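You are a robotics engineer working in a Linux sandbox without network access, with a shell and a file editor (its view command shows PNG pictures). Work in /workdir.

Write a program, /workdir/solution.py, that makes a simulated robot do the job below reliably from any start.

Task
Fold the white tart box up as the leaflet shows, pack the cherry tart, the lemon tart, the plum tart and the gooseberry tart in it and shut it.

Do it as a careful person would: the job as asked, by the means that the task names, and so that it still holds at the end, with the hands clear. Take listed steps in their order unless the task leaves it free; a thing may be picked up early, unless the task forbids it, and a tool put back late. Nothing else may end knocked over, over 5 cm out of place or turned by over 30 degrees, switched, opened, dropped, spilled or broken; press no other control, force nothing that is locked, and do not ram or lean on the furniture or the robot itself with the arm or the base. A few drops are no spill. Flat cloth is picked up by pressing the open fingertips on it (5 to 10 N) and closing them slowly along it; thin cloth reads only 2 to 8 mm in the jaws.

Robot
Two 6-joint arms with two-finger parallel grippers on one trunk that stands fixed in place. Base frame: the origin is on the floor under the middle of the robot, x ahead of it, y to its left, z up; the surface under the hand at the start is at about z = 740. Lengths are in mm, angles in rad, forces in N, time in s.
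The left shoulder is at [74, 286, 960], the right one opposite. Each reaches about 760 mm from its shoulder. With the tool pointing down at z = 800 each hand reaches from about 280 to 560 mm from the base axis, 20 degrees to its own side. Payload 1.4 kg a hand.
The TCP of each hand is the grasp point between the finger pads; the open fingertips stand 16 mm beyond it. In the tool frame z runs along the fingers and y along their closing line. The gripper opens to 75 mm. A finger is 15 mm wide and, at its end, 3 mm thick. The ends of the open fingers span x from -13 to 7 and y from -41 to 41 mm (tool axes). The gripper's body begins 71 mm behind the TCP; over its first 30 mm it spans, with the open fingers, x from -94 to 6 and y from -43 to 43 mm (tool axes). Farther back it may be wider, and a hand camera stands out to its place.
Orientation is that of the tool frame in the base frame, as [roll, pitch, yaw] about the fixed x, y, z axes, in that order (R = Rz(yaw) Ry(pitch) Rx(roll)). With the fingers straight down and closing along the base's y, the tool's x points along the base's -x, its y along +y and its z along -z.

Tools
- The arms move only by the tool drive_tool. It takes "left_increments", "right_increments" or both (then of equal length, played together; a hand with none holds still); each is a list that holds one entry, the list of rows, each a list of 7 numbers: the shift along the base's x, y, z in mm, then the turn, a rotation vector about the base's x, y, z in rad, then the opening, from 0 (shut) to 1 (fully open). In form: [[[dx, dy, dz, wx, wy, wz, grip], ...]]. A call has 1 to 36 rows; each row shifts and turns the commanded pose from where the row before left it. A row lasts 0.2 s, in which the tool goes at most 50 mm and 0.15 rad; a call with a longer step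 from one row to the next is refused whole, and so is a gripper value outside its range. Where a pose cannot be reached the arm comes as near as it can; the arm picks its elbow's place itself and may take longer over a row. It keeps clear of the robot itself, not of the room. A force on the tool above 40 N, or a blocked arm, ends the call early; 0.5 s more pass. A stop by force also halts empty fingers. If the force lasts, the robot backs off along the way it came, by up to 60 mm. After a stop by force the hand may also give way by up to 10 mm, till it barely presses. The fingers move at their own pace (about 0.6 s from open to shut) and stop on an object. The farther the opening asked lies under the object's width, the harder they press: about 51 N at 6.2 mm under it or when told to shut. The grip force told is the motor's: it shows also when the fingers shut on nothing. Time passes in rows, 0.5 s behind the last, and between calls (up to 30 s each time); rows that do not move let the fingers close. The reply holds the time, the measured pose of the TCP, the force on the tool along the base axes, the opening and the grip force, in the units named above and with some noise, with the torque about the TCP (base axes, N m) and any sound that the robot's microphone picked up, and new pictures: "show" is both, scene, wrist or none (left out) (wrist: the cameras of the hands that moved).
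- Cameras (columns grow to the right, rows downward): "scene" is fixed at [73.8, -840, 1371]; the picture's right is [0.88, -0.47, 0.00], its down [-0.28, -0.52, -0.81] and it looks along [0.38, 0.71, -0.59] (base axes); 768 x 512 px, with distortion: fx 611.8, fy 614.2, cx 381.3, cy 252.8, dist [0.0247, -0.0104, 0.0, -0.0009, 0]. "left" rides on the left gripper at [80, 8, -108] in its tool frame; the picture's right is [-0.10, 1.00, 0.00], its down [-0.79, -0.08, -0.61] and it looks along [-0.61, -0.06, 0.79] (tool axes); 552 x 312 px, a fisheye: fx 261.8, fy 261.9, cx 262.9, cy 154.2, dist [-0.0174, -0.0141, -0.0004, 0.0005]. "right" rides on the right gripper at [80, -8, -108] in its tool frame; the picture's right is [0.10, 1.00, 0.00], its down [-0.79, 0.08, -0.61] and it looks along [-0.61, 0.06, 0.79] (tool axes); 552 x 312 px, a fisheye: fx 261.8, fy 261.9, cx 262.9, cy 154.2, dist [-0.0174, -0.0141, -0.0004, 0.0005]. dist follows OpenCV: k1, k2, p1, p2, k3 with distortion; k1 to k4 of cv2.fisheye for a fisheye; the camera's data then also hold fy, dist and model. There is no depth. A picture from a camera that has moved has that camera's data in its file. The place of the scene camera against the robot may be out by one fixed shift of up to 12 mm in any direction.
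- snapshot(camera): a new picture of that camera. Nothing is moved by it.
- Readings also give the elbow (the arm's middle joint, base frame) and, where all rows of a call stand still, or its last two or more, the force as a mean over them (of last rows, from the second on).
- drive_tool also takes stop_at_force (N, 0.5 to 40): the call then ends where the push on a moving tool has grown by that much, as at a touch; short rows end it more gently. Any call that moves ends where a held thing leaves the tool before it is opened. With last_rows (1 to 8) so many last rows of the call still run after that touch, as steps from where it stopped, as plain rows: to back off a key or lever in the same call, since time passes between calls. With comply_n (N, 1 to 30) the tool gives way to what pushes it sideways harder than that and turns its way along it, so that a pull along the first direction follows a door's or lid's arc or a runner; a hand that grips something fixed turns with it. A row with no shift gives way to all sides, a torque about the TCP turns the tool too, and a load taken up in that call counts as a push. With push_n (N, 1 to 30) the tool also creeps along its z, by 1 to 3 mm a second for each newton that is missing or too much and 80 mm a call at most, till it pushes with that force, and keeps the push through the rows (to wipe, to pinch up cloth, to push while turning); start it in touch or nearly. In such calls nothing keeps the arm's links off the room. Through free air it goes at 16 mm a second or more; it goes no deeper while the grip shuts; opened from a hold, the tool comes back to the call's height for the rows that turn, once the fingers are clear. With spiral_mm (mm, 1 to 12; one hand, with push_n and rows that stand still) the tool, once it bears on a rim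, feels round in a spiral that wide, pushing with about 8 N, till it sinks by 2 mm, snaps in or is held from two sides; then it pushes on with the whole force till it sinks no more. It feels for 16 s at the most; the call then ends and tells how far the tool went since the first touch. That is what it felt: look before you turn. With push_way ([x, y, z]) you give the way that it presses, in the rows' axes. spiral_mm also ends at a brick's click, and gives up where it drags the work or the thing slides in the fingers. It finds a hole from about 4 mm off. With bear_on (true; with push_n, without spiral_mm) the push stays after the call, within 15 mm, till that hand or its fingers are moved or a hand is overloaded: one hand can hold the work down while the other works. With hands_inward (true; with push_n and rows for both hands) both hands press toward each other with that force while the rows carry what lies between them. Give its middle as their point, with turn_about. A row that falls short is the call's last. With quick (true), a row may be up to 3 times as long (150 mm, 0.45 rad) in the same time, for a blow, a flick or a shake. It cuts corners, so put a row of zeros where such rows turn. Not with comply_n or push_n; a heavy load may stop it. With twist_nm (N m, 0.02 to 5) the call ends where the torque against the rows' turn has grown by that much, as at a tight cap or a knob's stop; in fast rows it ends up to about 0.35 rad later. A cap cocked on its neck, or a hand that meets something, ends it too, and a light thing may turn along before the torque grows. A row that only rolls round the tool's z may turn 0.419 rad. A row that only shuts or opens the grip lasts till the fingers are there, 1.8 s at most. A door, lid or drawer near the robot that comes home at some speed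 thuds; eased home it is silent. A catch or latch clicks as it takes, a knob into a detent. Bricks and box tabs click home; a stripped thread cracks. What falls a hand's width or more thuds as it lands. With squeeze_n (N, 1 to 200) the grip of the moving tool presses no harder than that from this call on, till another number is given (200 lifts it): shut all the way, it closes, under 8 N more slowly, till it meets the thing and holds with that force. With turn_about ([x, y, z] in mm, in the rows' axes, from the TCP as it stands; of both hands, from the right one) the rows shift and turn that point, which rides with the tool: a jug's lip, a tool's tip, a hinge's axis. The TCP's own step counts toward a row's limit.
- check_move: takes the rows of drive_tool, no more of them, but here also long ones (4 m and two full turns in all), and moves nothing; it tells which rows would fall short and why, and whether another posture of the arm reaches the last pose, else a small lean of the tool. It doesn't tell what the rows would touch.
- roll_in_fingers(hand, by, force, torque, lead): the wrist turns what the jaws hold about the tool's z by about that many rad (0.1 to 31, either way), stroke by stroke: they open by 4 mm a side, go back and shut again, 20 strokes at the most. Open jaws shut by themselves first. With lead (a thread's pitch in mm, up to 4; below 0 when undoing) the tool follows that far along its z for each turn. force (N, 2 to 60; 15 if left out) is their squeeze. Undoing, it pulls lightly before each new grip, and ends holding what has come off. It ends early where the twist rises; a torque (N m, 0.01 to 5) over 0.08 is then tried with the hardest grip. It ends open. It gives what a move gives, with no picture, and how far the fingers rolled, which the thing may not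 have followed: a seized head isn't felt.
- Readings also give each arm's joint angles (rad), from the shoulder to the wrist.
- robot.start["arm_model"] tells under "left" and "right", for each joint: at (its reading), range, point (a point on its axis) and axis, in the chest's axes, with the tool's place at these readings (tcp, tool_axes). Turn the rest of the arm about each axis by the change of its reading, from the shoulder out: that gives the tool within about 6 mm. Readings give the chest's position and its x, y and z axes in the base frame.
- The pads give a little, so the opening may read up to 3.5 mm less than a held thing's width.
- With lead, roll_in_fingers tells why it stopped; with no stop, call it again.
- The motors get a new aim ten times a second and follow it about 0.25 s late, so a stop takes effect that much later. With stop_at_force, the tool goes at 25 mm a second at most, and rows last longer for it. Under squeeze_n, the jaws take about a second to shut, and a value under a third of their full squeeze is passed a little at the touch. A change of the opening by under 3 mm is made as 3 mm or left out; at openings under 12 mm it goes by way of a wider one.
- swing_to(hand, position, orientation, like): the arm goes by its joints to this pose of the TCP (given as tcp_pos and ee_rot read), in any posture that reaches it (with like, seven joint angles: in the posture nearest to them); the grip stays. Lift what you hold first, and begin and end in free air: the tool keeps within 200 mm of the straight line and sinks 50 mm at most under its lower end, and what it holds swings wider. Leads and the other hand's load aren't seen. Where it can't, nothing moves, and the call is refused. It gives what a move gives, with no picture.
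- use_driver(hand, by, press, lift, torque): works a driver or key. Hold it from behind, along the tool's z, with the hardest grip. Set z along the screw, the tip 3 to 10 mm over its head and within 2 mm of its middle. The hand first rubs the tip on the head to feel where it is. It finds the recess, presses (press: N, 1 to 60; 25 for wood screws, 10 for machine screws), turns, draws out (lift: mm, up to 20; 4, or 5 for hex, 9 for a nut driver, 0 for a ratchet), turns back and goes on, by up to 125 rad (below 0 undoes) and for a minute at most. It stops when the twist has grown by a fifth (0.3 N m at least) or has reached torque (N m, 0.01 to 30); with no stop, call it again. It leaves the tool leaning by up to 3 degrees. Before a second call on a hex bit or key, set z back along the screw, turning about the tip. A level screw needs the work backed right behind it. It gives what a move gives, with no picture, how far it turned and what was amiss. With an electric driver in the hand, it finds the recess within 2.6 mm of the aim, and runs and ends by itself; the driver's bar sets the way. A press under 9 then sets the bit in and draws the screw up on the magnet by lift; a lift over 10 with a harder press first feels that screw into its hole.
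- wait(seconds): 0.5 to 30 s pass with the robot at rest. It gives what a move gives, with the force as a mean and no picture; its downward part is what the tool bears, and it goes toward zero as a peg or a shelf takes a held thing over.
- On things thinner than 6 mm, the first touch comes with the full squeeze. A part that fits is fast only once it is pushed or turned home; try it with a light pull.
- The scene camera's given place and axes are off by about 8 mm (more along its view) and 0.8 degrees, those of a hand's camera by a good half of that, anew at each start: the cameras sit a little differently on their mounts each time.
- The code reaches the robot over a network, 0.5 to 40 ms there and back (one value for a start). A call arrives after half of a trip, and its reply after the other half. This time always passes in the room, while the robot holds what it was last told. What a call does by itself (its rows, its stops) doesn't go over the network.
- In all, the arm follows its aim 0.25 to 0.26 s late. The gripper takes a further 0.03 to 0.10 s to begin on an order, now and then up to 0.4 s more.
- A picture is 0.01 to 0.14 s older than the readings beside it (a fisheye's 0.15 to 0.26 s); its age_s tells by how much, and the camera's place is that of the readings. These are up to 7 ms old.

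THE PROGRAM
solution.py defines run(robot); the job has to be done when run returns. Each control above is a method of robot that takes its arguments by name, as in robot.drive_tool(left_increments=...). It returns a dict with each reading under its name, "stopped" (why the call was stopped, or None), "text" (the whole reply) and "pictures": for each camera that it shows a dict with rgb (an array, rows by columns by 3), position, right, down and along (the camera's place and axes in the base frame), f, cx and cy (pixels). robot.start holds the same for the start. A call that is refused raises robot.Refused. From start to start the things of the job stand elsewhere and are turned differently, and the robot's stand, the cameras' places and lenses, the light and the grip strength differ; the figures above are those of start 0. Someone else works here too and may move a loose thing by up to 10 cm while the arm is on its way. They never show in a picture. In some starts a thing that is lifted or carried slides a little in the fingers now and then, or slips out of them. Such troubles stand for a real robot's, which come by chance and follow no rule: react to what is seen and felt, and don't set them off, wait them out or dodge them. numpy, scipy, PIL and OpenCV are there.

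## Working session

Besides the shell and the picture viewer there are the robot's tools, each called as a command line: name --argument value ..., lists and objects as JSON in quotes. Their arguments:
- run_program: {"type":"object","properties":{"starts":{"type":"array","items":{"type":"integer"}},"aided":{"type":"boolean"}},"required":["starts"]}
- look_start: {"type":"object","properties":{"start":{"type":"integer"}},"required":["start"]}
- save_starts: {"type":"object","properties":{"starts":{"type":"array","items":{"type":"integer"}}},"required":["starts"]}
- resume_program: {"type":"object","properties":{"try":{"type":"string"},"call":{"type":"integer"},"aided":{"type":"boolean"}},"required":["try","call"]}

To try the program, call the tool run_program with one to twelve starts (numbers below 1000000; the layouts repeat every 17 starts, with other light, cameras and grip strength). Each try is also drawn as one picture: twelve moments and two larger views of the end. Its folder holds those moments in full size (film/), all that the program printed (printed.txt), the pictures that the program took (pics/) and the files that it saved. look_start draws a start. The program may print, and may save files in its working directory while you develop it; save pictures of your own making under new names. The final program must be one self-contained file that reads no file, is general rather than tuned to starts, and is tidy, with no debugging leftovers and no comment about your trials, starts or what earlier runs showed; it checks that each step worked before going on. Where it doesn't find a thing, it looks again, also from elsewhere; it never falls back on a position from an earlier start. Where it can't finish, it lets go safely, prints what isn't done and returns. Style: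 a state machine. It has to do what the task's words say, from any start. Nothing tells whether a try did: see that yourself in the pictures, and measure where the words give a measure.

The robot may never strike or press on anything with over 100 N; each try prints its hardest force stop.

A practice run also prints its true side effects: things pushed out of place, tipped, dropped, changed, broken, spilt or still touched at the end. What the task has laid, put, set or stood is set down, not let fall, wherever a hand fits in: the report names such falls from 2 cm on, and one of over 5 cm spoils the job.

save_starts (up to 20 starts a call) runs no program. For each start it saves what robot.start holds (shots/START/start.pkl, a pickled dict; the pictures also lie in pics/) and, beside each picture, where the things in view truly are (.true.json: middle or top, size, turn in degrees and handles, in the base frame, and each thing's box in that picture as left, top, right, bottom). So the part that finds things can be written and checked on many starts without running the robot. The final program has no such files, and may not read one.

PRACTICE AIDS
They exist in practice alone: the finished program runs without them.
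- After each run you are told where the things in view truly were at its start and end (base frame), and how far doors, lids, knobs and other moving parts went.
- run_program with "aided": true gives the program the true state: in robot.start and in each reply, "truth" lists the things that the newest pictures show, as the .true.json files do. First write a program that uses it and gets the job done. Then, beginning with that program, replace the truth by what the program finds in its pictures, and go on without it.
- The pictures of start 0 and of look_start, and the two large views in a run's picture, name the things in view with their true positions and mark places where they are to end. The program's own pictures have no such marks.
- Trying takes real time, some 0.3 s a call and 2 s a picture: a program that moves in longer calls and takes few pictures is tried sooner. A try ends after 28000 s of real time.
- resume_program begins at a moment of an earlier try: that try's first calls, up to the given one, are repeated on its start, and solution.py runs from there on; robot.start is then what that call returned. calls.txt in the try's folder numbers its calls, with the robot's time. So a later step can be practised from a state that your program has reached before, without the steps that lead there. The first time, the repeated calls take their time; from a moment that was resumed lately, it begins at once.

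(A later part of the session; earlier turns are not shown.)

```bash
cd /workdir; ls; ls w w/src; wc -l w/src/*.py; cat solution.py; cat w/harness.py w/build.py
```

```text
pics
runs
shots
solution.py
start0
w
w:
__pycache__
base.py
blank.png
build.py
coll.pkl
dev.py
dr.py
dry.py
dry2.py
f2.py
feas.py
fitc.py
fitc2.out
fitc2.py
fitc3.py
fm.py
fr.py
geo.py
harness.py
kin.py
leaf.png
m.png
m1.png
m2.png
mont.py
ops.py
ops2.py
pnp.pkl
sol.py
src
t1.py
t10.py
t11.py
t2.py
t3.py
t4.py
t5.py
t6.py
t7.py
t8.py
t9.py
top.py
vis.py

w/src:
a_arm.py
b_see.py
c_move.py
d_plan.py
e_job.py
  205 w/src/a_arm.py
  427 w/src/b_see.py
   86 w/src/c_move.py
  161 w/src/d_plan.py
  186 w/src/e_job.py
 1065 total
import sys; sys.path.insert(0,'/workdir/w')
from harness import *
def run(robot):
    j,tap=load('052',96,robot); Tap.strict=False
    for hold in (30,30):
        p=Bite(j.box,'near side','right',-60,0,20,38); h=p.hand
        j.follow({h:[p.hover]}); j.settle({h:p.near}); j.follow({h:p.land},step=8); j.trace(p,squeeze_n=p.squeeze); tap.wait(seconds=hold); state(j,p,p.work[-1])
        j.follow({h:p.leave},step=10,squeeze_n=200); j.box.loosen(5,2,.5); j.look(h,{'near side':(50,100)}); j.note(p.name)
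        tap.wait(seconds=30); tap.peek(j.box)
import sys,os,pickle,time,copy,glob
sys.path.insert(0,'/workdir/w'); exec(open('/workdir/w/build.py').read())
import sol
from sol import *
np.set_printoptions(suppress=True,precision=1,linewidth=220)
SH={'right side':'near side','left side':'far side','right front ear':'near front ear','left front ear':'far front ear','right back ear':'near back ear','left back ear':'far back ear','front wall':'front','wall top':'rim','inner wall':'inner','back wall':'back','lid':'lid','right lid wing':'near wing','left lid wing':'far wing','lid flap':'flap'}
AB={n:''.join(w[0] for w in n.split()).upper() if ' ' in n else n[:2] for n in PANELS}
class Tap:
    strict=True
    def __init__(s,robot,n=0):
        s.robot=robot; s.start=robot.start; s.Refused=robot.Refused; s.n=n; s.T={}; s.fresh=set(); s.f=open('tap.pkl','wb'); s.note('start',{},robot.start)
    def note(s,name,k,r):
        if r.get('truth'): s.fresh=set()
        for t in r.get('truth') or []:
            n=t['name'].replace('white tart box','').strip() or 'box'; n=SH.get(n,n); s.T[n]=t; s.fresh.add(n)
        pickle.dump((s.n,name,k,dict(r)),s.f); s.f.flush(); s.r=r
        ex=[l for l in r.get('text','').split('\n') if l and not l.startswith(('t:','left_','right_','chest','left joints','right joints','pictures','stops so far','stopped in'))]
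        if name=='drive_tool' and (ex or r.get('stopped')): print('  #%d >>'%s.n,r.get('stopped'),' | '.join(ex)[:260])
        if s.strict and r.get('stopped'): s.peek(); raise SystemExit
    def __getattr__(s,name):
        f=getattr(s.robot,name)
        def call(**k):
            s.n+=1; r=f(**k); s.note(name,k,r); return r
        return call
    def true(s,box=None):
        b=s.T.get('box')
        if not b: return ''
        y=(b['yaw'])%360-180; c=np.array(b['centre'][:2])-turn(Z,y)[:2,1]*1.8
        o='true %s y%d%s'%(c.round(0).astype(int).tolist(),y,' tilt%d'%b['tilt'] if b['tilt'] else '')
        if box is not None: o+=' est %s y%.1f'%(box.origin[:2].round(0).astype(int).tolist(),np.degrees(np.arctan2(box.R[1,0],box.R[0,0])))
        for n in list(PANELS)[1:]:
            t=s.T[n]['now'] if n in s.fresh else None; e=box[n] if box is not None else 0
            if abs(t or 0)>2 or (abs(e)>2 and (t is not None or box is not None)): o+=' %s=%s'%(AB[n],'?' if t is None else '%.0f'%t)+('/%.0f'%e if box is not None else '')
        return o
    def peek(s,box=None,tag=''):
        s.snapshot(camera='scene'); print('#%d %s'%(s.n,tag),s.true(box))
def save(job,tap):
    job.robot=None; r=job.reply; job.reply={k:v for k,v in r.items() if k!='pictures'}
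    pickle.dump(job,open('ck_%d.pkl'%tap.n,'wb')); job.robot=tap
def load(run,n,robot):
    job=pickle.load(open(glob.glob('/workdir/runs/%s*/ck_%d.pkl'%(run,n))[0],'rb')); job.robot=Tap(robot,n)
    if type(robot).__name__=='Fake': robot.adopt(job)
    return job,job.robot
def calls(run):
    f=open(glob.glob('/workdir/runs/%s*/tap.pkl'%run)[0],'rb')
    while True:
        try: yield pickle.load(f)
        except EOFError: return
def draw(view,last,k=2):
    im=cv2.resize(view.rgb[:,:,::-1],None,fx=k,fy=k,interpolation=cv2.INTER_CUBIC).copy(); e,g=last[:2]
    for p,c,g in zip(e.pixel,e.look,g): cv2.circle(im,tuple(int(x) for x in (p+0.5)*k),2 if g<0.4 else 1,(0,0,255) if g<0.4 else [(0,255,0),(255,0,0),(255,255,0),(255,0,255),(0,255,255)][c],-1)
    return im

def measure(j,h,name=None):
    """true tool pose in the carton's frame from one picture, without touching the tracker"""
    v=View(j.robot.snapshot(camera=h)['pictures'][h]); R,e=j.box.local(h); ang=j.box.angles.copy()
    for n in PANELS:
        if n in j.robot.fresh: ang[INDEX[n]]=j.robot.T[n]['now']
    y,info,ed,m=v.fit(R,e,ang,np.diag(np.r_[[0.02]*3,[6]*3,[1]*15]**2)); A,c=j.box.camera_in_tool(h); Rt=rot(y[:3])@R@A.T
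    return e+y[3:6]-Rt@c,Rt,y,m[ed.look==0].mean()
sol.save=save

def note(j,name):
    t=j.robot; save(j,t); print('  #%d q%.2f %s %.0f/%.0f'%(t.n,getattr(j,'q',0),AB[name],t.T[name]['now'] if name in t.fresh else -99,j.box[name]))
def state(s,p,w):
    h=p.hand; a=s.arms[h]; B=s.box.R
    t,R,y,q=measure(s,h); o=B.T@p.out
    tip=lambda k:t+R@vec(p.corner,k*p.sense*(a.opening/2+1.5),16)-B.T@(p.crease-s.box.origin)
    pin,ou=tip(-1),tip(1)
    print(' | th%.0f r%.0f/%.0f w%.0f/%.0f g%.0f in%.0f z%.0f sl%.0f'%(s.robot.T.get(p.name,{'now':-99})['now'],np.degrees(np.arcsin(R[2,1]*p.sense)),np.degrees(np.arcsin(w.R[2,1]*p.sense)),a.opening,w.opening,s.reply[h+'_grip_force'],-pin@o,pin[2],y[3:6]@o),end='')
def trace(s,p,**k):
    h=p.hand; print(h[0],*p.variant[1:],'plan %.0f'%p.reached,end='')
    n=len(p.work); cuts=[n]
    for i,e in zip([0]+cuts,cuts):
        if not s.follow({h:p.work[i:e]},step=8,**k): return False
        state(s,p,p.work[e-1])
    return True
Job.note=note; Job.trace=trace
import glob
src=''.join(open(f).read() for f in sorted(glob.glob('/workdir/w/src/*.py')))
open('/workdir/w/sol.py','w').write(src)
```

```bash
cd /workdir; cat w/src/a_arm.py w/src/c_move.py
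```

```text
"""Folds the white tart box, packs the four tarts in it and shuts it.

Lengths are in mm, forces in N, joint angles in rad; tool and fold angles are in degrees.
"""
import itertools
from collections import namedtuple

import cv2
import numpy as np
from scipy.spatial.distance import cdist
from scipy.spatial.transform import Rotation

X, Y, Z = np.eye(3)
TABLE = 740.0
HANDS = ('left', 'right')


class Trouble(Exception):
    """The job cannot go on."""


# ---------------------------------------------------------------- geometry

def vec(*v):
    return np.array(v, float)


def unit(v):
    return v / (np.linalg.norm(v, axis=-1, keepdims=True) + 1e-12)


def sin(deg):
    return np.sin(np.radians(deg))


def cos(deg):
    return np.cos(np.radians(deg))


def rot(w):
    return cv2.Rodrigues(np.array(w, float))[0]


def turn(axis, deg):
    return rot(axis * np.radians(deg))


def rotvec(R):
    return Rotation.from_matrix(R).as_rotvec()


def ori(yaw=0, pitch=0, roll=0):
    """Tool axes: fingers down and camera toward -x at zero; pitch leans the hand to the camera's side."""
    return turn(Z, yaw) @ turn(X, roll) @ turn(Y, 180 - pitch)


def other(hand):
    return HANDS[hand == 'left']


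# ---------------------------------------------------------------- the arms

JOINTS = [0, 1, 3, 4, 5, 6]
SERVO = vec(80, 80, 80, 10, 10, 10) * 1000
FLEX = vec(0.05, 0.05, 0.12, 0.07, 0.07, 0.1) / SERVO
FRICTION = vec(3.5, 12, 7.5, 6.5, 7.5, 5.5) / 1000
LEVER = vec(1.5, 2, 1.5, 1, 1, 0.5)
SHOULDER, UPPER, FORE, WRIST, ELBOW_SET = 20.0, 264.0, 252.24, 74.0, 0.2402
WRIST_IN_TOOL = vec(-44.05, 0, -166.3)
OPEN = 75.0
TIP = vec(0, 0, 16)

# Spheres that wrap a hand and forearm: link, centre, radius, and the way they ride with the fingers.
HULL = np.array(
    [(0, x, s * y, z, r, s * ride) for s in (-1, 1) for x, y, z, r, ride in (
        (-3, 2, 10, 7, 1), (-7, 6, -18, 11, 1), (-5, 14, -46, 12, 1), (-35, 8, -42, 12, 1),
        (-90, 25, -62, 7, -1), (2, 33, -76, 6, 1), (-50, 44, -86, 8, 0), (-92, 33, -82, 9, 0))]
    + [(0, -44, 0, -100, 28, 0), (0, -43, 0, -159, 32, 0), (0, 88, 0, -124, 15, 0), (0, 40, 0, -125, 9, 0),
       (1, 72, 0, 0, 32, 0), (1, 13, 0, 4, 31, 0), (2, 0, 8, 8, 48, 0), (2, 0, 70, 50, 31, 0),
       (3, 0, 9, -14, 49, 0), (3, 0, 0, -95, 32, 0), (3, 0, 0, -170, 30, 0)])
HULL_LINK, HULL_RADIUS = HULL[:, 0].astype(int), HULL[:, 4]

Way = namedtuple('Way', 'at R opening force point', defaults=(np.zeros(3), TIP))
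Way.__doc__ = 'The tool with axes R, its own spot `point` at `at`, exerting `force` there.'


class Arm:
    """One arm: its kinematics, what is known of its errors, and what it was last told."""

    def __init__(self, name, start):
        self.name = name
        self.side = 1 if name == 'left' else -1
        self.root = vec(60, 300 * self.side, 960)
        self.limits = np.array(start['arm_model'][name]['range'])[JOINTS]
        self.errors = np.zeros(18)
        self.read(start)
        self.let_go()

    def read(self, reply):
        self.q = np.array(reply[self.name + '_joint angles'])[JOINTS]
        self.tcp = np.array(reply[self.name + '_tcp_pos'])
        self.axes = Rotation.from_euler('xyz', reply[self.name + '_ee_rot']).as_matrix()
        self.opening = reply[self.name + '_opening']

    def let_go(self):
        """Takes the present readings as the command, as the robot does after a stop."""
        self.command = self.tcp, self.axes
        self.aim = self.q.copy()
        self.lead = np.zeros(6)
        self.torque = np.zeros(6)
        self.force = np.zeros(3)
        self.asked = min(self.opening, OPEN)

    @property
    def offset(self):
        return self.errors[:6] + self.errors[6:12]

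    def true_joints(self):
        return self.q + self.offset - FLEX * self.torque

    def forward(self, q):
        """The TCP, the tool's axes, and a point on and the direction of each joint's axis."""
        s = self.side
        out = vec(np.cos(q[0]), -s * np.sin(q[0]), 0)
        across = vec(-out[1], out[0], 0)
        link = lambda a: np.sin(a) * out + np.cos(a) * Z
        shoulder = self.root + SHOULDER * out
        elbow = shoulder + UPPER * link(q[1])
        cuff = elbow + FORE * link(q[1] + q[2] - ELBOW_SET)
        lean = q[1] + q[2] + q[3]
        wrist = cuff + WRIST * link(lean)
        n = link(lean + np.pi / 2)
        z = np.sin(q[4]) * link(lean) - s * np.cos(q[4]) * across
        m = np.cos(q[4]) * s * link(lean) + np.sin(q[4]) * across
        c6, s6 = np.cos(q[5]), s * np.sin(q[5])
        R = np.array([c6 * n - s6 * m, s6 * n + c6 * m, z]).T
        return (wrist - R @ WRIST_IN_TOOL, R, np.array([self.root, shoulder, elbow, cuff, wrist, wrist]),
                np.array([-s * Z, across, across, across, -s * n, -s * z]))

    def inverse(self, tcp, R):
        """The joint angles for a pose, and the reach that is left over."""
        s = self.side
        w = tcp + R @ WRIST_IN_TOOL - self.root
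        a = np.arctan2(w[1], w[0])
        out, across, z = vec(np.cos(a), np.sin(a), 0), vec(-np.sin(a), np.cos(a), 0), R[:, 2]
        lean = np.arctan2(z @ out, z[2]) % (2 * np.pi)
        n = np.cos(lean) * out - np.sin(lean) * Z
        r, h = w @ out - SHOULDER - WRIST * np.sin(lean), w[2] - WRIST * np.cos(lean)
        d = np.hypot(r, h)
        bend = np.arccos(np.clip((d * d - UPPER ** 2 - FORE ** 2) / (2 * UPPER * FORE), -1, 1))
        up = np.arctan2(r, h) - np.arctan2(FORE * np.sin(bend), UPPER + FORE * np.cos(bend))
        q = vec(-s * a, up, bend + ELBOW_SET, lean - up - bend - ELBOW_SET,
                np.arccos(np.clip(-s * z @ across, -1, 1)), s * np.arctan2(n @ R[:, 1], n @ R[:, 0]))
        return q, UPPER + FORE - d

    def solve(self, way):
        """True joint angles and joint torques for a way point, and how far it is from being out of reach."""
        q, spare = self.inverse(way.at - way.R @ way.point, way.R)
        torque = np.zeros(6)
        if np.any(way.force):
            _, _, points, axes = self.forward(q)
            torque = np.cross(axes, way.at - points) @ way.force
        told = q - self.offset + (FLEX + 1 / SERVO) * torque
        low, high = np.minimum(told, q - self.offset + 0.03), np.maximum(told, q - self.offset - 0.03)
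        room = min((low - self.limits[:, 0]).min(), (self.limits[:, 1] - high).min(), low[2] - ELBOW_SET - 0.2)
        return q, torque, min(200 * room + min(spare, 0), 100 * (0.52 - np.linalg.norm(torque / SERVO * LEVER)))

    def links(self, q):
        """Origins and axes of the tool, the wrist, the cuff and the forearm."""
        tcp, R, points, axes = self.forward(q)
        pairs = ((self.side * axes[4], R[:, 2]), (axes[3], unit(points[4] - points[3])),
                 (axes[3], unit(points[3] - points[2])))
        return points[[0, 4, 3, 3]] + np.outer([1, 0, 0, 0], tcp - points[0]), \
            np.array([R] + [np.array([x, np.cross(z, x), z]).T for x, z in pairs])

    def hull(self, q, opening):
        origins, frames = self.links(q)
        centres = HULL[:, 1:4] + np.outer(HULL[:, 5], Y) * opening / 2
        return origins[HULL_LINK] + np.einsum('nij,nj->ni', frames[HULL_LINK], centres)

    def here(self, point=TIP):
        """The way point that the arm is holding."""
        tcp, R = self.forward(self.aim + self.offset)[:2]
        return Way(tcp + R @ point, R, self.asked, self.force, point)

    def row(self, way):
        """The drive row that takes the arm on to a way point, with friction and give allowed for."""
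        q, self.torque, _ = self.solve(way)
        aim = q - self.offset
        self.lead = np.clip(self.lead + 8 * (aim - self.aim), -FRICTION, FRICTION)
        self.aim, self.force, self.asked = aim, way.force, way.opening
        tcp, R = self.forward(aim + self.lead + (FLEX + 1 / SERVO) * self.torque)[:2]
        row = [*(tcp - self.command[0]), *rotvec(R @ self.command[1].T), np.clip(way.opening / OPEN, 0, 1)]
        self.command = tcp, R
        return np.array(row)

    def correct(self):
        """Makes up for what the joints fell short of their aim in free air; gives the miss at the fingertips."""
        miss = self.aim - self.q
        wrong = np.abs(miss) > 0.0015
        overshot = np.where(miss * self.lead < 0, 0.4 * miss.clip(-0.008, 0.008), 0)
        self.command = self.forward(self.aim + self.lead - (miss - overshot) * wrong)[:2]
        self.lead = np.where(wrong, np.sign(miss) * FRICTION, self.lead)
        (a, A), (b, B) = self.forward(self.aim)[:2], self.forward(self.q)[:2]
        return np.linalg.norm(a - b + (A - B) @ TIP)


# ---------------------------------------------------------------- moving

def between(a, b, step, twist):
    """How many rows it takes from one way point to the next."""
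    return max(1, int(np.ceil(max(
        np.linalg.norm(b.at - a.at) / step, np.linalg.norm(rotvec(b.R @ a.R.T)) / twist,
        np.linalg.norm(b.force - a.force) / 2.5))))


def blend(a, b, share):
    return Way(a.at + (b.at - a.at) * share, rot(rotvec(b.R @ a.R.T) * share) @ a.R, b.opening,
               a.force + (b.force - a.force) * share, b.point)


def by_point(way, point):
    """The same way point, told by another spot of the tool."""
    return way._replace(at=way.at + way.R @ (point - way.point), point=point)


class Rig:
    """The robot's two arms and cameras."""

    def __init__(self, robot):
        self.robot = robot
        self.arms = {h: Arm(h, robot.start) for h in HANDS}
        self.box = Tracker(self.arms, robot.start)

    def take(self, reply):
        for arm in self.arms.values():
            arm.read(reply)
        self.reply = reply
        return reply

    def drive(self, ways, **options):
        """Drives one row to each way point; tells whether all were played."""
        rows = {h: [] for h in ways}
        for i in range(max(len(w) for w in ways.values())):
            steps = {h: self.arms[h].row(w[min(i, len(w) - 1)]) for h, w in ways.items()}
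            parts = 1 + int(max(max(np.linalg.norm(s[:3]) / 49, np.linalg.norm(s[3:6]) / 0.148) for s in steps.values()))
            for h, step in steps.items():
                rows[h] += [np.r_[step[:6] / parts, step[6]].tolist()] * parts
        for first in range(0, len(rows[h]), 36):
            calls = {h + '_increments': [rows[h][first:first + 36]] for h in ways}
            reply = self.take(self.robot.drive_tool(**calls, show='none', **options))
            if reply['stopped']:
                for h in ways:
                    self.arms[h].let_go()
                return False
        return True

    def follow(self, paths, step=30.0, twist=0.11, **options):
        """Takes the hands along straight lines through their way points, in step with each other."""
        rows = {h: [] for h in paths}
        now = {h: self.arms[h].here() for h in paths}
        for i in range(max(len(p) for p in paths.values())):
            goals = {h: p[min(i, len(p) - 1)] for h, p in paths.items()}
            now = {h: by_point(now[h], goals[h].point) for h in paths}
            count = max(between(now[h], goals[h], step, twist) for h in paths)
            for h in paths:
                rows[h] += [blend(now[h], goals[h], (k + 1) / count) for k in range(count)]
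            now = goals
        return self.drive(rows, **options)

    def swing(self, goals):
        """Takes the hands to their goals by even turns of the joints."""
        ends = {h: (self.arms[h].aim + self.arms[h].offset, self.arms[h].solve(g)[0]) for h, g in goals.items()}
        pace = vec(0.06, 0.06, 0.07, 0.09, 0.11, 0.11)
        count = 1 + int(max(np.linalg.norm((b - a) / pace) for a, b in ends.values()))
        return self.drive({h: [Way(*self.arms[h].forward(q)[:2], goals[h].opening, point=np.zeros(3))
                               for q in np.linspace(a, b, count + 1)[1:]] for h, (a, b) in ends.items()})

    def view(self, hand):
        view = View(self.robot.snapshot(camera=hand)['pictures'][hand])
        self.box.forget_play(hand)
        self.box.see_fingers(hand, view)
        return view

    def settle(self, goals):
        """Brings hands that are in free air right to their way points."""
        self.follow({h: [goal] for h, goal in goals.items()})
        for _ in range(3):
            if max([self.arms[h].correct() for h in goals]) < 1.0:
                break
            self.drive({h: [goal] for h, goal in goals.items()})
```

```bash
cd /workdir; cat w/src/b_see.py
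```

```text
# ---------------------------------------------------------------- the carton

CARD = 3.0


def mirrored(half):
    return half + [(-u, v) for u, v in half[::-1]]


def blank():
    """Each panel's parent, the way it points from its crease, and its outline in the flat blank.

    The carton's frame has its origin in the middle of the floor, u across it and v toward the front wall.
    """
    panels = {
        'floor': (None, (0, 0), mirrored([(81.5, -84.8), (81.5, 88.2)])),
        'front': ('floor', (0, 1), mirrored([(81, 88.2), (81, 139.2)])),
        'rim': ('front', (0, 1), mirrored([(80, 139.2), (80, 146.3)])),
        'inner': ('rim', (0, 1), mirrored([(79.5, 146.3), (77, 196.5), (61.5, 196.5), (60, 199.6),
                                           (29.5, 199.6), (28, 196.5)])),
        'back': ('floor', (0, -1), mirrored([(81, -84.8), (81, -135.8)])),
        'lid': ('back', (0, -1), mirrored([(77.5, -135.8), (77.5, -298.8)])),
        'flap': ('lid', (0, -1), mirrored([(73, -298.8), (61.3, -342.3)]))}
    for name, s in (('near', -1), ('far', 1)):
        side = name + ' side'
        for part, parent, out, outline in (
                (' side', 'floor', (s, 0), [(81.5, 85), (133.6, 85), (133.6, -81.3), (81.5, -81.3)]),
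                (' front ear', side, (0, 1), [(84, 85), (84, 145.5), (122.3, 145.5), (132, 126), (132, 85)]),
                (' back ear', side, (0, -1), [(84, -81.3), (84, -139.3), (122, -139.3), (131.7, -119), (131.7, -81.3)]),
                (' wing', 'lid', (s, 0), [(77.5, -292), (121.3, -275.3), (121.3, -189), (110, -168), (101, -156.5),
                                          (92, -147.5), (84, -143.3), (77.5, -141.5)])):
            panels[name + part] = parent, out, [(s * u, v) for u, v in outline]
    return panels


class Panel:
    def __init__(self, name, parent, out, outline):
        self.name, self.index, self.parent = name, INDEX[name], INDEX.get(parent)
        self.outline = np.c_[outline, np.zeros(len(outline))]
        self.out = vec(*out, 0)
        self.hinge = self.outline[0]
        self.axis = np.cross(self.out, Z)
        self.length = ((self.outline - self.hinge) @ self.out).max()
        self.chain = {self.index} | (PANELS[parent].chain if parent else set())

    def holds(self, spots):
        a = self.outline[:, None]
        b = np.roll(a, -1, 0)
        u, v = spots[:, 0], spots[:, 1]
        cut = a[..., 0] + (v - a[..., 1]) * (b[..., 0] - a[..., 0]) / (b[..., 1] - a[..., 1] + 1e-12)
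        return (((a[..., 1] > v) != (b[..., 1] > v)) & (u < cut)).sum(0) % 2 == 1


INDEX = {name: i for i, name in enumerate(blank())}
PANELS = {}
for _name, _spec in blank().items():
    PANELS[_name] = Panel(_name, *_spec)
FOLDS = list(PANELS.values())[1:]
MOVES = np.array([[i in p.chain for i in range(len(PANELS))] for p in PANELS.values()], float)
CUT, CREASE, SLOT = range(3)


def panel_frames(angles):
    """Turn and shift that take each panel from the flat blank to its place at these fold angles."""
    R, t = np.tile(np.eye(3), (len(PANELS), 1, 1)), np.tile(Z * CARD / 2, (len(PANELS), 1))
    for p in FOLDS:
        R[p.index] = R[p.parent] @ turn(p.axis, angles[p.index])
        t[p.index] = t[p.parent] + (R[p.parent] - R[p.index]) @ p.hinge
    return R, t


def edge_marks(step=7.0):
    """Spots along all cuts, creases and slots: panel, kind, place, direction and outward normal."""
    marks = [(0, SLOT, s * u, 82, 0, *X, *Y) for s in (-1, 1) for u in range(33, 58, 6)]
    for p in PANELS.values():
        ends = np.roll(p.outline, -1, 0)
        sense = np.sign(np.cross(p.outline, ends)[:, 2].sum())
        for a, b in zip(p.outline, ends):
            n = round(np.linalg.norm(b - a) / step)
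            for x in (a + (b - a) * (k + 0.5) / n for k in range(n)):
                if not any(c.parent == p.index and abs((x - c.hinge) @ c.out) < 0.1
                           and (x - c.outline[0]) @ (x - c.outline[-1]) < 0 for c in FOLDS):
                    creased = p.parent is not None and abs((x - p.hinge) @ p.out) < 0.1
                    marks.append((p.index, CREASE if creased else CUT, *x, *unit(b - a),
                                  *np.cross(unit(b - a), Z) * sense))
    marks = np.array(marks)
    return marks[:, 0].astype(int), marks[:, 1].astype(int), marks[:, 2:5], marks[:, 5:8], marks[:, 8:]


OWNER, KIND, SPOT, ALONG, OUTWARD = edge_marks()


def first_hit(frames, eye, spots):
    """For rays from the eye through the spots: the panel met first (or -1), and how far on, the spot being at 1."""
    depth, who = np.full(len(spots), np.inf), np.full(len(spots), -1)
    for p, R, t in zip(PANELS.values(), *frames):
        e, d = (eye - t) @ R, (spots - eye) @ R
        k = (np.sign(e[2]) * CARD / 2 - e[2]) / np.where(np.abs(d[:, 2]) < 1e-9, 1e-9, d[:, 2])
        hit = (k > 0) & (k < depth) & p.holds(e + k[:, None] * d)
        depth[hit], who[hit] = k[hit], p.index
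    return who, depth


# ---------------------------------------------------------------- pictures

OUTLINE, OVERLAP, GROOVE, BEND, RAW = range(5)
EDGE_NOISE = vec(0.6, 1.2, 1.0, 1.5, 0.8)
FINGER_ENDS = np.array([vec(6, -40, 17), vec(6, 40, 17)])
Edges = namedtuple('Edges', 'mark spot look place across pixel normal')


class View:
    """A picture from a hand's fisheye camera."""

    def __init__(self, picture):
        self.rgb = picture['rgb']
        self.focal, self.centre = vec(picture['f'], picture['fy']), vec(picture['cx'], picture['cy'])
        self.dist = picture['dist']
        log = np.log(cv2.GaussianBlur(self.rgb.astype(np.float32), (0, 0), 0.7) + 4)
        lum, warm = log.mean(2), log[..., 0] - log[..., 2]
        bright = lum > np.percentile(lum, 88)
        lum, warm = lum - np.median(lum[bright]), warm - np.percentile(warm[bright], 30)
        self.light = np.exp(lum)
        self.card = np.clip((0.5 - warm) / 0.25, 0, 1) * np.clip((lum + 0.95) / 0.3, 0, 1)
        robot = cv2.morphologyEx(np.uint8((lum < -0.75) & (warm < 0.3)), cv2.MORPH_OPEN, np.ones((5, 5)))
        self.hidden = np.float32(cv2.dilate(robot, np.ones((7, 7))))

    def spread(self, angle):
        k, a = self.dist, np.minimum(angle * angle, 2.6)
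        return 1 + a * (k[0] + a * (k[1] + a * (k[2] + a * k[3])))

    def project(self, c):
        r = np.hypot(c[..., 0], c[..., 1]) + 1e-9
        angle = np.arctan2(r, c[..., 2])
        return c[..., :2] * (angle * self.spread(angle) / r)[..., None] * self.focal + self.centre

    def rays(self, pixels):
        m = (pixels - self.centre) / self.focal
        angle = r = np.linalg.norm(m, axis=-1, keepdims=True) + 1e-9
        for _ in range(8):
            angle = r / self.spread(angle)
        return np.concatenate([m * np.sin(angle) / r, np.cos(angle)], -1)

    @staticmethod
    def sample(image, pixels, outside=0):
        grid = np.float32(pixels).reshape(-1, pixels.shape[-2], 2)
        return cv2.remap(np.float32(image), grid, None, cv2.INTER_LINEAR,
                         borderValue=outside).reshape(pixels.shape[:-1])

    def finger_end(self, guess):
        """The pixel of a dark fingertip's end, if it stands against something light."""
        x0, y0 = int(guess[0]) - 30, int(guess[1]) - 32
        patch = cv2.resize(np.float32(self.rgb[y0:y0 + 75, x0:x0 + 60, 0]), None, fx=4, fy=4,
                           interpolation=cv2.INTER_CUBIC)
        dark = np.percentile(patch[-40:], 15)
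        level = dark * 1.3 + 5
        for _ in range(2):
            mask = cv2.morphologyEx(np.uint8(patch < level), cv2.MORPH_OPEN, np.ones((5, 5)))
            count, labels, stats, _ = cv2.connectedComponentsWithStats(mask)
            k = 1 + np.argmax(stats[1:, 4]) if count > 1 else 0
            top = stats[k, 1]
            if top < 24:
                return None
            x = np.nonzero(labels[top:top + 8] == k)[1].mean()
            behind = np.median(patch[top - 20:top - 8, max(int(x) - 10, 0):int(x) + 10])
            level = (dark + behind) / 2
        end = vec(x0 + (x + 0.5) / 4 - 0.5, y0 + top / 4 - 0.5)
        return end if behind > 2 * dark and self.card[int(end[1]) - 5, int(end[0])] > 0.7 else None

    def edges(self, R, eye, angles, in_picture=True):
        """The carton's edges that a camera with axes R at `eye` (both in the carton's frame) should show."""
        frames = panel_frames(angles)
        placed = lambda v: np.einsum('nij,nj->ni', frames[0][OWNER], v)
        dot = lambda a, b: (a * b).sum(1)
        along, outward, face = placed(ALONG), placed(OUTWARD), frames[0][OWNER][:, :, 2]
        place = placed(SPOT) + frames[1][OWNER]
        ray = unit(place - eye)
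        across = unit(np.cross(along, ray))
        across *= np.sign(dot(across, outward))[:, None]
        lip = np.outer(-np.sign(dot(ray, face)), Z * CARD / 2)
        place = place + placed(lip)
        far = np.linalg.norm(place - eye, axis=1)
        depth = first_hit(frames, eye, place - 0.6 * outward)[1]
        seen = (1 - depth) * far < 3 + CARD / np.maximum(np.abs(dot(ray, face)), 0.15)
        step = across * far[:, None] / self.focal[0]
        behind, depth = first_hit(frames, eye, place + 2 * step)
        free = (behind < 0) & (first_hit(frames, eye, place + 5 * step)[0] < 0)
        flat = (np.abs(angles[OWNER]) < 17) | (KIND == SLOT)
        raw = (KIND == CUT) & (-dot(ray, outward) * CARD * self.focal[0] / far > 1.2)
        look = np.select([free, raw, KIND == CUT, flat], [OUTLINE, RAW, OVERLAP, GROOVE], BEND)
        seen &= ~((look == OVERLAP) & (((depth - 1) * far < 6) | (behind < 0))) & (np.abs(dot(ray, along)) < 0.95)
        seen &= (look != RAW) | ((depth - 1) * far > 5)
        pixel = self.project((place - eye) @ R)
        normal = unit(self.project((place + along - eye) @ R) - pixel)[:, ::-1] * (-1, 1)
        normal *= np.sign(dot(self.project((place + across - eye) @ R) - pixel, normal))[:, None]
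        if in_picture:
            seen &= self.sample(self.hidden, pixel, 1) < 0.5
        return Edges(*(a[seen] for a in (np.arange(len(seen)), SPOT + lip, look, place, across, pixel, normal)))

    def evidence(self, edges, reach):
        """Up to four offsets across each edge at which the picture shows such an edge, and how clearly."""
        line = edges.pixel[:, None] + np.arange(-reach - 4, reach + 5)[:, None] * edges.normal[:, None]
        aside = (edges.normal[:, ::-1] * (2, -2))[:, None]

        def profile(image, outside=0):
            values = sum(self.sample(image, line + j * aside, outside) for j in (-1, 0, 1)) / 3
            return lambda j: values[:, 4 + j:values.shape[1] - 4 + j]
        light, card, hidden = profile(self.light), profile(self.card), profile(self.hidden, 1)
        level = np.maximum(light(-2), light(2)) + 1e-3
        drop = (light(-1) - light(1)) / level
        outline = drop.clip(0) * (card(-3) - card(3)).clip(0, 1) / 0.15
        overlap = np.abs(drop) * np.maximum(card(-3), card(3)) / 0.06
        groove = (np.minimum(light(-4), light(4)) - light(0)).clip(0) / level * np.minimum(card(-4), card(4)) / 0.05
        raw = drop.clip(0) * card(-3) / 0.15
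        sign = np.choose(edges.look[:, None], [outline, overlap, groove, np.maximum(overlap, groove), raw])
        sign *= hidden(0) < 0.1
        a, b, c = sign[:, :-2], sign[:, 1:-1], sign[:, 2:]
        peaks = np.where((b > a) & (b >= c), b, 0)
        best = np.argsort(-peaks, 1)[:, :4]
        a, b, c, peaks = (np.take_along_axis(x, best, 1) for x in (a, b, c, peaks))
        offset = best + 1 - reach + 0.5 * (a - c) / np.minimum(a - 2 * b + c, -1e-6)
        return offset.clip(-reach, reach), np.tanh(peaks) ** 2

    def fit(self, R0, eye0, angles0, spread, unsure=()):
        """Fits the camera's turn and shift and the fold angles, whose prior covariance is `spread`.

        Gives the change, the information that the picture holds, the edges and how well each was matched.
        """
        y, prior = np.zeros(len(spread)), np.linalg.inv(spread)
        for reach in (40, 20, 10, 6, 4):
            R, eye, angles = rot(y[:3]) @ R0, eye0 + y[3:6], angles0 + y[6:]
            edges = self.edges(R, eye, angles)
            if len(edges.mark) < 10:
                return 0 * y, 0 * prior, edges, np.zeros(len(edges.mark))
            offset, clarity = self.evidence(edges, reach)
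            clarity[MOVES[OWNER[edges.mark]][:, list(unsure)].any(1)] = 0
            slope = np.stack([((self.project((edges.place + d - eye) @ R) - edges.pixel) * edges.normal).sum(1)
                              for d in np.eye(3) / 10], 1) * 10
            J = np.c_[-np.cross(edges.place - eye, slope), -slope, MOVES[OWNER[edges.mark]]]
            J[:, 6] = 0
            for p, Rp, tp in zip(FOLDS, *(f[1:] for f in panel_frames(angles))):
                swing = np.cross(Rp @ p.axis, edges.place - Rp @ p.hinge - tp)
                J[:, 6 + p.index] *= np.radians((swing * slope).sum(1))
            step, doubt = np.zeros(len(y)), np.sqrt(np.einsum('ni,ij,nj->n', J, spread, J))
            for width in reach * vec(0.6, 0.45, 0.35, 0.25, 0.2):
                sigma = np.hypot(EDGE_NOISE[edges.look], np.minimum(width, doubt))
                miss = offset - (J @ step)[:, None]
                odds = clarity * np.exp(-0.5 * (miss / sigma[:, None]) ** 2)
                weight = odds.sum(1) / (odds.sum(1) + 0.08) / sigma ** 2 / 3
                miss = (odds * miss).sum(1) / (odds.sum(1) + 1e-9)
                info = J.T @ (J * weight[:, None])
                step = step + np.linalg.solve(info + prior, J.T @ (weight * miss) - prior @ (y + step))
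            y = y + step
        return y, info, edges, (clarity * (np.abs(offset - (J @ step)[:, None]) < 2)).max(1)


# ---------------------------------------------------------------- keeping track

ARM_DOUBT = np.r_[[0.04] * 6, [0.002] * 3, [0.004] * 3, [0.01] * 3, [4.5] * 3]
BOX, ANGLES = 36, 42
GOOD_FIT = 0.62


class Tracker:
    """A Kalman filter over the arms' errors, the carton's pose and its fold angles.

    An arm's errors are its joints' offsets, their play, and the turn and shift of its camera on the mount.
    """

    def __init__(self, arms, start):
        self.arms = arms
        self.origin, self.R = vec(420, 50, TABLE), np.eye(3)
        self.angles = np.zeros(len(PANELS))
        self.P = np.diag(np.r_[ARM_DOUBT, ARM_DOUBT, [1e-4] * 3, [0.3] * 3, [0.3] * len(PANELS)] ** 2)
        self.last_q = {h: arms[h].q for h in HANDS}
        self.fingers_seen = dict.fromkeys(HANDS, 0)
        self.mount = {}
        for h in HANDS:
            arm, p = arms[h], start['pictures'][h]
            axes = Rotation.from_matrix(np.array([p['right'], p['down'], p['along']]).T).as_matrix()
            self.mount[h] = arm.axes.T @ axes, arm.axes.T @ (p['position'] - arm.tcp)

    def __getitem__(self, name):
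        return self.angles[INDEX[name]]

    def at(self, *spot):
        return self.origin + self.R @ np.hstack(spot)

    def gap(self, spheres, skipped):
        """The least distance from a hand's hull to the panels that stand up."""
        least = np.inf
        local = (spheres - self.origin) @ self.R
        for p, R, t in zip(PANELS.values(), *panel_frames(self.angles)):
            if p.name not in skipped and (p.outline @ R[2] + t[2]).max() > 10:
                c = (local - t) @ R
                away = np.linalg.norm(c - c.clip(p.outline.min(0), p.outline.max(0)), axis=-1)
                least = min(least, (away - HULL_RADIUS).min())
        return least

    def expect(self, name, angle, doubt):
        i = ANGLES + INDEX[name]
        self.angles[INDEX[name]] = angle
        self.P[i] = self.P[:, i] = 0
        self.P[i, i] = doubt ** 2

    def loosen(self, shift=0.0, yaw=0.0, folds=0.0):
        self.P[BOX:, BOX:] += np.diag(np.r_[0, 0, np.radians(yaw), shift, shift, 0, [folds] * len(PANELS)] ** 2)

    def camera_in_tool(self, hand):
        (axes, eye), errors = self.mount[hand], self.arms[hand].errors
        return rot(errors[12:15]) @ axes, eye + errors[15:]

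    def camera(self, hand):
        """The camera's axes and place in the base frame."""
        arm = self.arms[hand]
        tcp, R = arm.forward(arm.true_joints())[:2]
        axes, eye = self.camera_in_tool(hand)
        return R @ axes, tcp + R @ eye

    def local(self, hand):
        axes, eye = self.camera(hand)
        return self.R.T @ axes, self.R.T @ (eye - self.origin)

    def correct(self, change):
        for k, h in enumerate(HANDS):
            self.arms[h].errors += change[18 * k:18 * k + 18]
        self.R = rot(change[BOX:BOX + 3]) @ self.R
        self.origin = self.origin + change[BOX + 3:ANGLES]
        self.angles = self.angles + change[ANGLES:]

    def forget_play(self, hand):
        """The play in the joints is drawn anew, the more so the farther the arm has gone."""
        arm, k = self.arms[hand], 18 * HANDS.index(hand)
        play = slice(k + 6, k + 12)
        keep = 0.97 * np.exp(-np.linalg.norm(arm.q - self.last_q[hand]) / 0.8)
        self.last_q[hand] = arm.q
        arm.errors[6:12] *= keep
        self.P[play] *= keep
        self.P[:, play] *= keep
        self.P[play, play] += (1 - keep ** 2) * np.diag(ARM_DOUBT[6:12] ** 2)

    def see_fingers(self, hand, view):
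        """Ties the camera to the fingertips, where both show clearly."""
        if self.fingers_seen[hand] >= 3 or self.arms[hand].opening < OPEN - 1:
            return
        axes, eye = self.camera_in_tool(hand)
        show = lambda d: view.project((FINGER_ENDS - eye - d[3:]) @ rot(d[:3]) @ axes).ravel()
        expected = show(np.zeros(6))
        ends = [view.finger_end(p) for p in expected.reshape(2, 2)]
        if any(e is None for e in ends):
            return
        H, k = np.zeros((4, len(self.P))), 18 * HANDS.index(hand)
        H[:, k + 12:k + 18] = np.array([show(d) - expected for d in np.eye(6) / 1000]).T * 1000
        miss, S = np.ravel(ends) - expected, H @ self.P @ H.T + np.eye(4) * 0.7 ** 2
        if miss @ np.linalg.solve(S, miss) < 16:
            gain = self.P @ H.T @ np.linalg.inv(S)
            self.correct(gain @ miss)
            self.P -= gain @ S @ gain.T
            self.fingers_seen[hand] += 1

    def sensitivity(self, hand):
        """How the camera's pose in the carton's frame, and the fold angles, follow from the state."""
        arm, k = self.arms[hand], 18 * HANDS.index(hand)
        _, R, points, axes = arm.forward(arm.true_joints())
        eye = self.camera(hand)[1]
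        H = np.zeros((6 + len(PANELS), len(self.P)))
        H[:6, k:k + 6] = H[:6, k + 6:k + 12] = np.r_[axes.T, np.cross(axes, eye - points).T]
        H[:3, k + 12:k + 15] = H[3:6, k + 15:k + 18] = R
        H[:6, BOX:ANGLES] = -np.eye(6)
        H[3:6, BOX:BOX + 3] = -np.cross(np.eye(3), eye - self.origin).T
        H[:3], H[3:6] = self.R.T @ H[:3], self.R.T @ H[3:6]
        H[6:, ANGLES:] = np.eye(len(PANELS))
        return H

    def scan(self, hand, view, ranges):
        """Tries each doubtful fold through its range of angles, and keeps the one that the picture bears out."""
        H = self.sensitivity(hand)
        R, eye = self.local(hand)
        y = view.fit(R, eye, self.angles, H @ self.P @ H.T, unsure=[INDEX[name] for name in ranges])[0]
        R, eye = rot(y[:3]) @ R, eye + y[3:6]
        for name, (low, high) in ranges.items():
            i, angles, scores = INDEX[name], self.angles + y[6:], {}
            for angles[i] in np.arange(low, high + 1, 3.0):
                edges = view.edges(R, eye, angles)
                offset, clarity = view.evidence(edges, 6)
                match = (clarity * np.exp(-0.5 * (offset / 2.5) ** 2)).max(1)
                scores[angles[i]] = np.where(edges.look == OUTLINE, match - 0.5, (match - 0.3) / 2).sum()
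            self.expect(name, max(scores, key=scores.get), 3)
            self.scores = scores

    def see_carton(self, hand, view):
        """Fits the carton to a picture and takes the fit in if it is good; gives the share of outline matched."""
        H = self.sensitivity(hand)
        S = H @ self.P @ H.T
        y, info, edges, matched = view.fit(*self.local(hand), self.angles, S)
        clear = np.isin(edges.look, (OUTLINE, RAW))
        ways = [clear & (np.abs(ALONG[edges.mark, k]) > 0.6) for k in (0, 1)]
        share = min((matched[w].sum() + 1.5) / (w.sum() + 3) for w in ways)
        self.last = edges, matched, y, info
        if share > GOOD_FIT:
            gain = self.P @ H.T @ np.linalg.inv(S)
            self.correct(gain @ y)
            self.P -= gain @ (S - np.linalg.inv(np.linalg.inv(S) + info)) @ gain.T
            self.P = (self.P + self.P.T) / 2
        return share

    def search(self, views, reach, twist, step=10.0):
        """Moves the carton to where, within this reach and twist, its outline best parts light from dark."""
        shifts = np.arange(-reach, reach + 1, step)
        shifts = np.array([vec(u, v, 0) for u in shifts for v in shifts])
        twists = np.arange(-twist, twist + 1, 4.0)
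        score = np.zeros((len(twists), len(shifts)))
        for hand, view in views.items():
            R, eye = self.local(hand)
            edges = view.edges(R, eye, self.angles, in_picture=False)
            pick = np.flatnonzero(edges.look == OUTLINE)[::3]
            spots = np.r_[edges.place[pick] - 12 * edges.across[pick], edges.place[pick] + 12 * edges.across[pick]]
            lightness = cv2.blur((2 * view.card - 1) * (1 - view.hidden), (5, 5))
            for row, angle in zip(score, twists):
                seen = view.sample(lightness, view.project(((spots @ turn(Z, angle).T - eye) @ R)[None]
                                                           + (shifts @ R)[:, None]))
                row += np.minimum(seen[:, :len(pick)], -seen[:, len(pick):]).sum(1)
        i, j = np.unravel_index(np.argmax(score), score.shape)
        self.origin, self.R = self.at(shifts[j]), self.R @ turn(Z, twists[i])
        self.loosen(shift=10, yaw=3)
```

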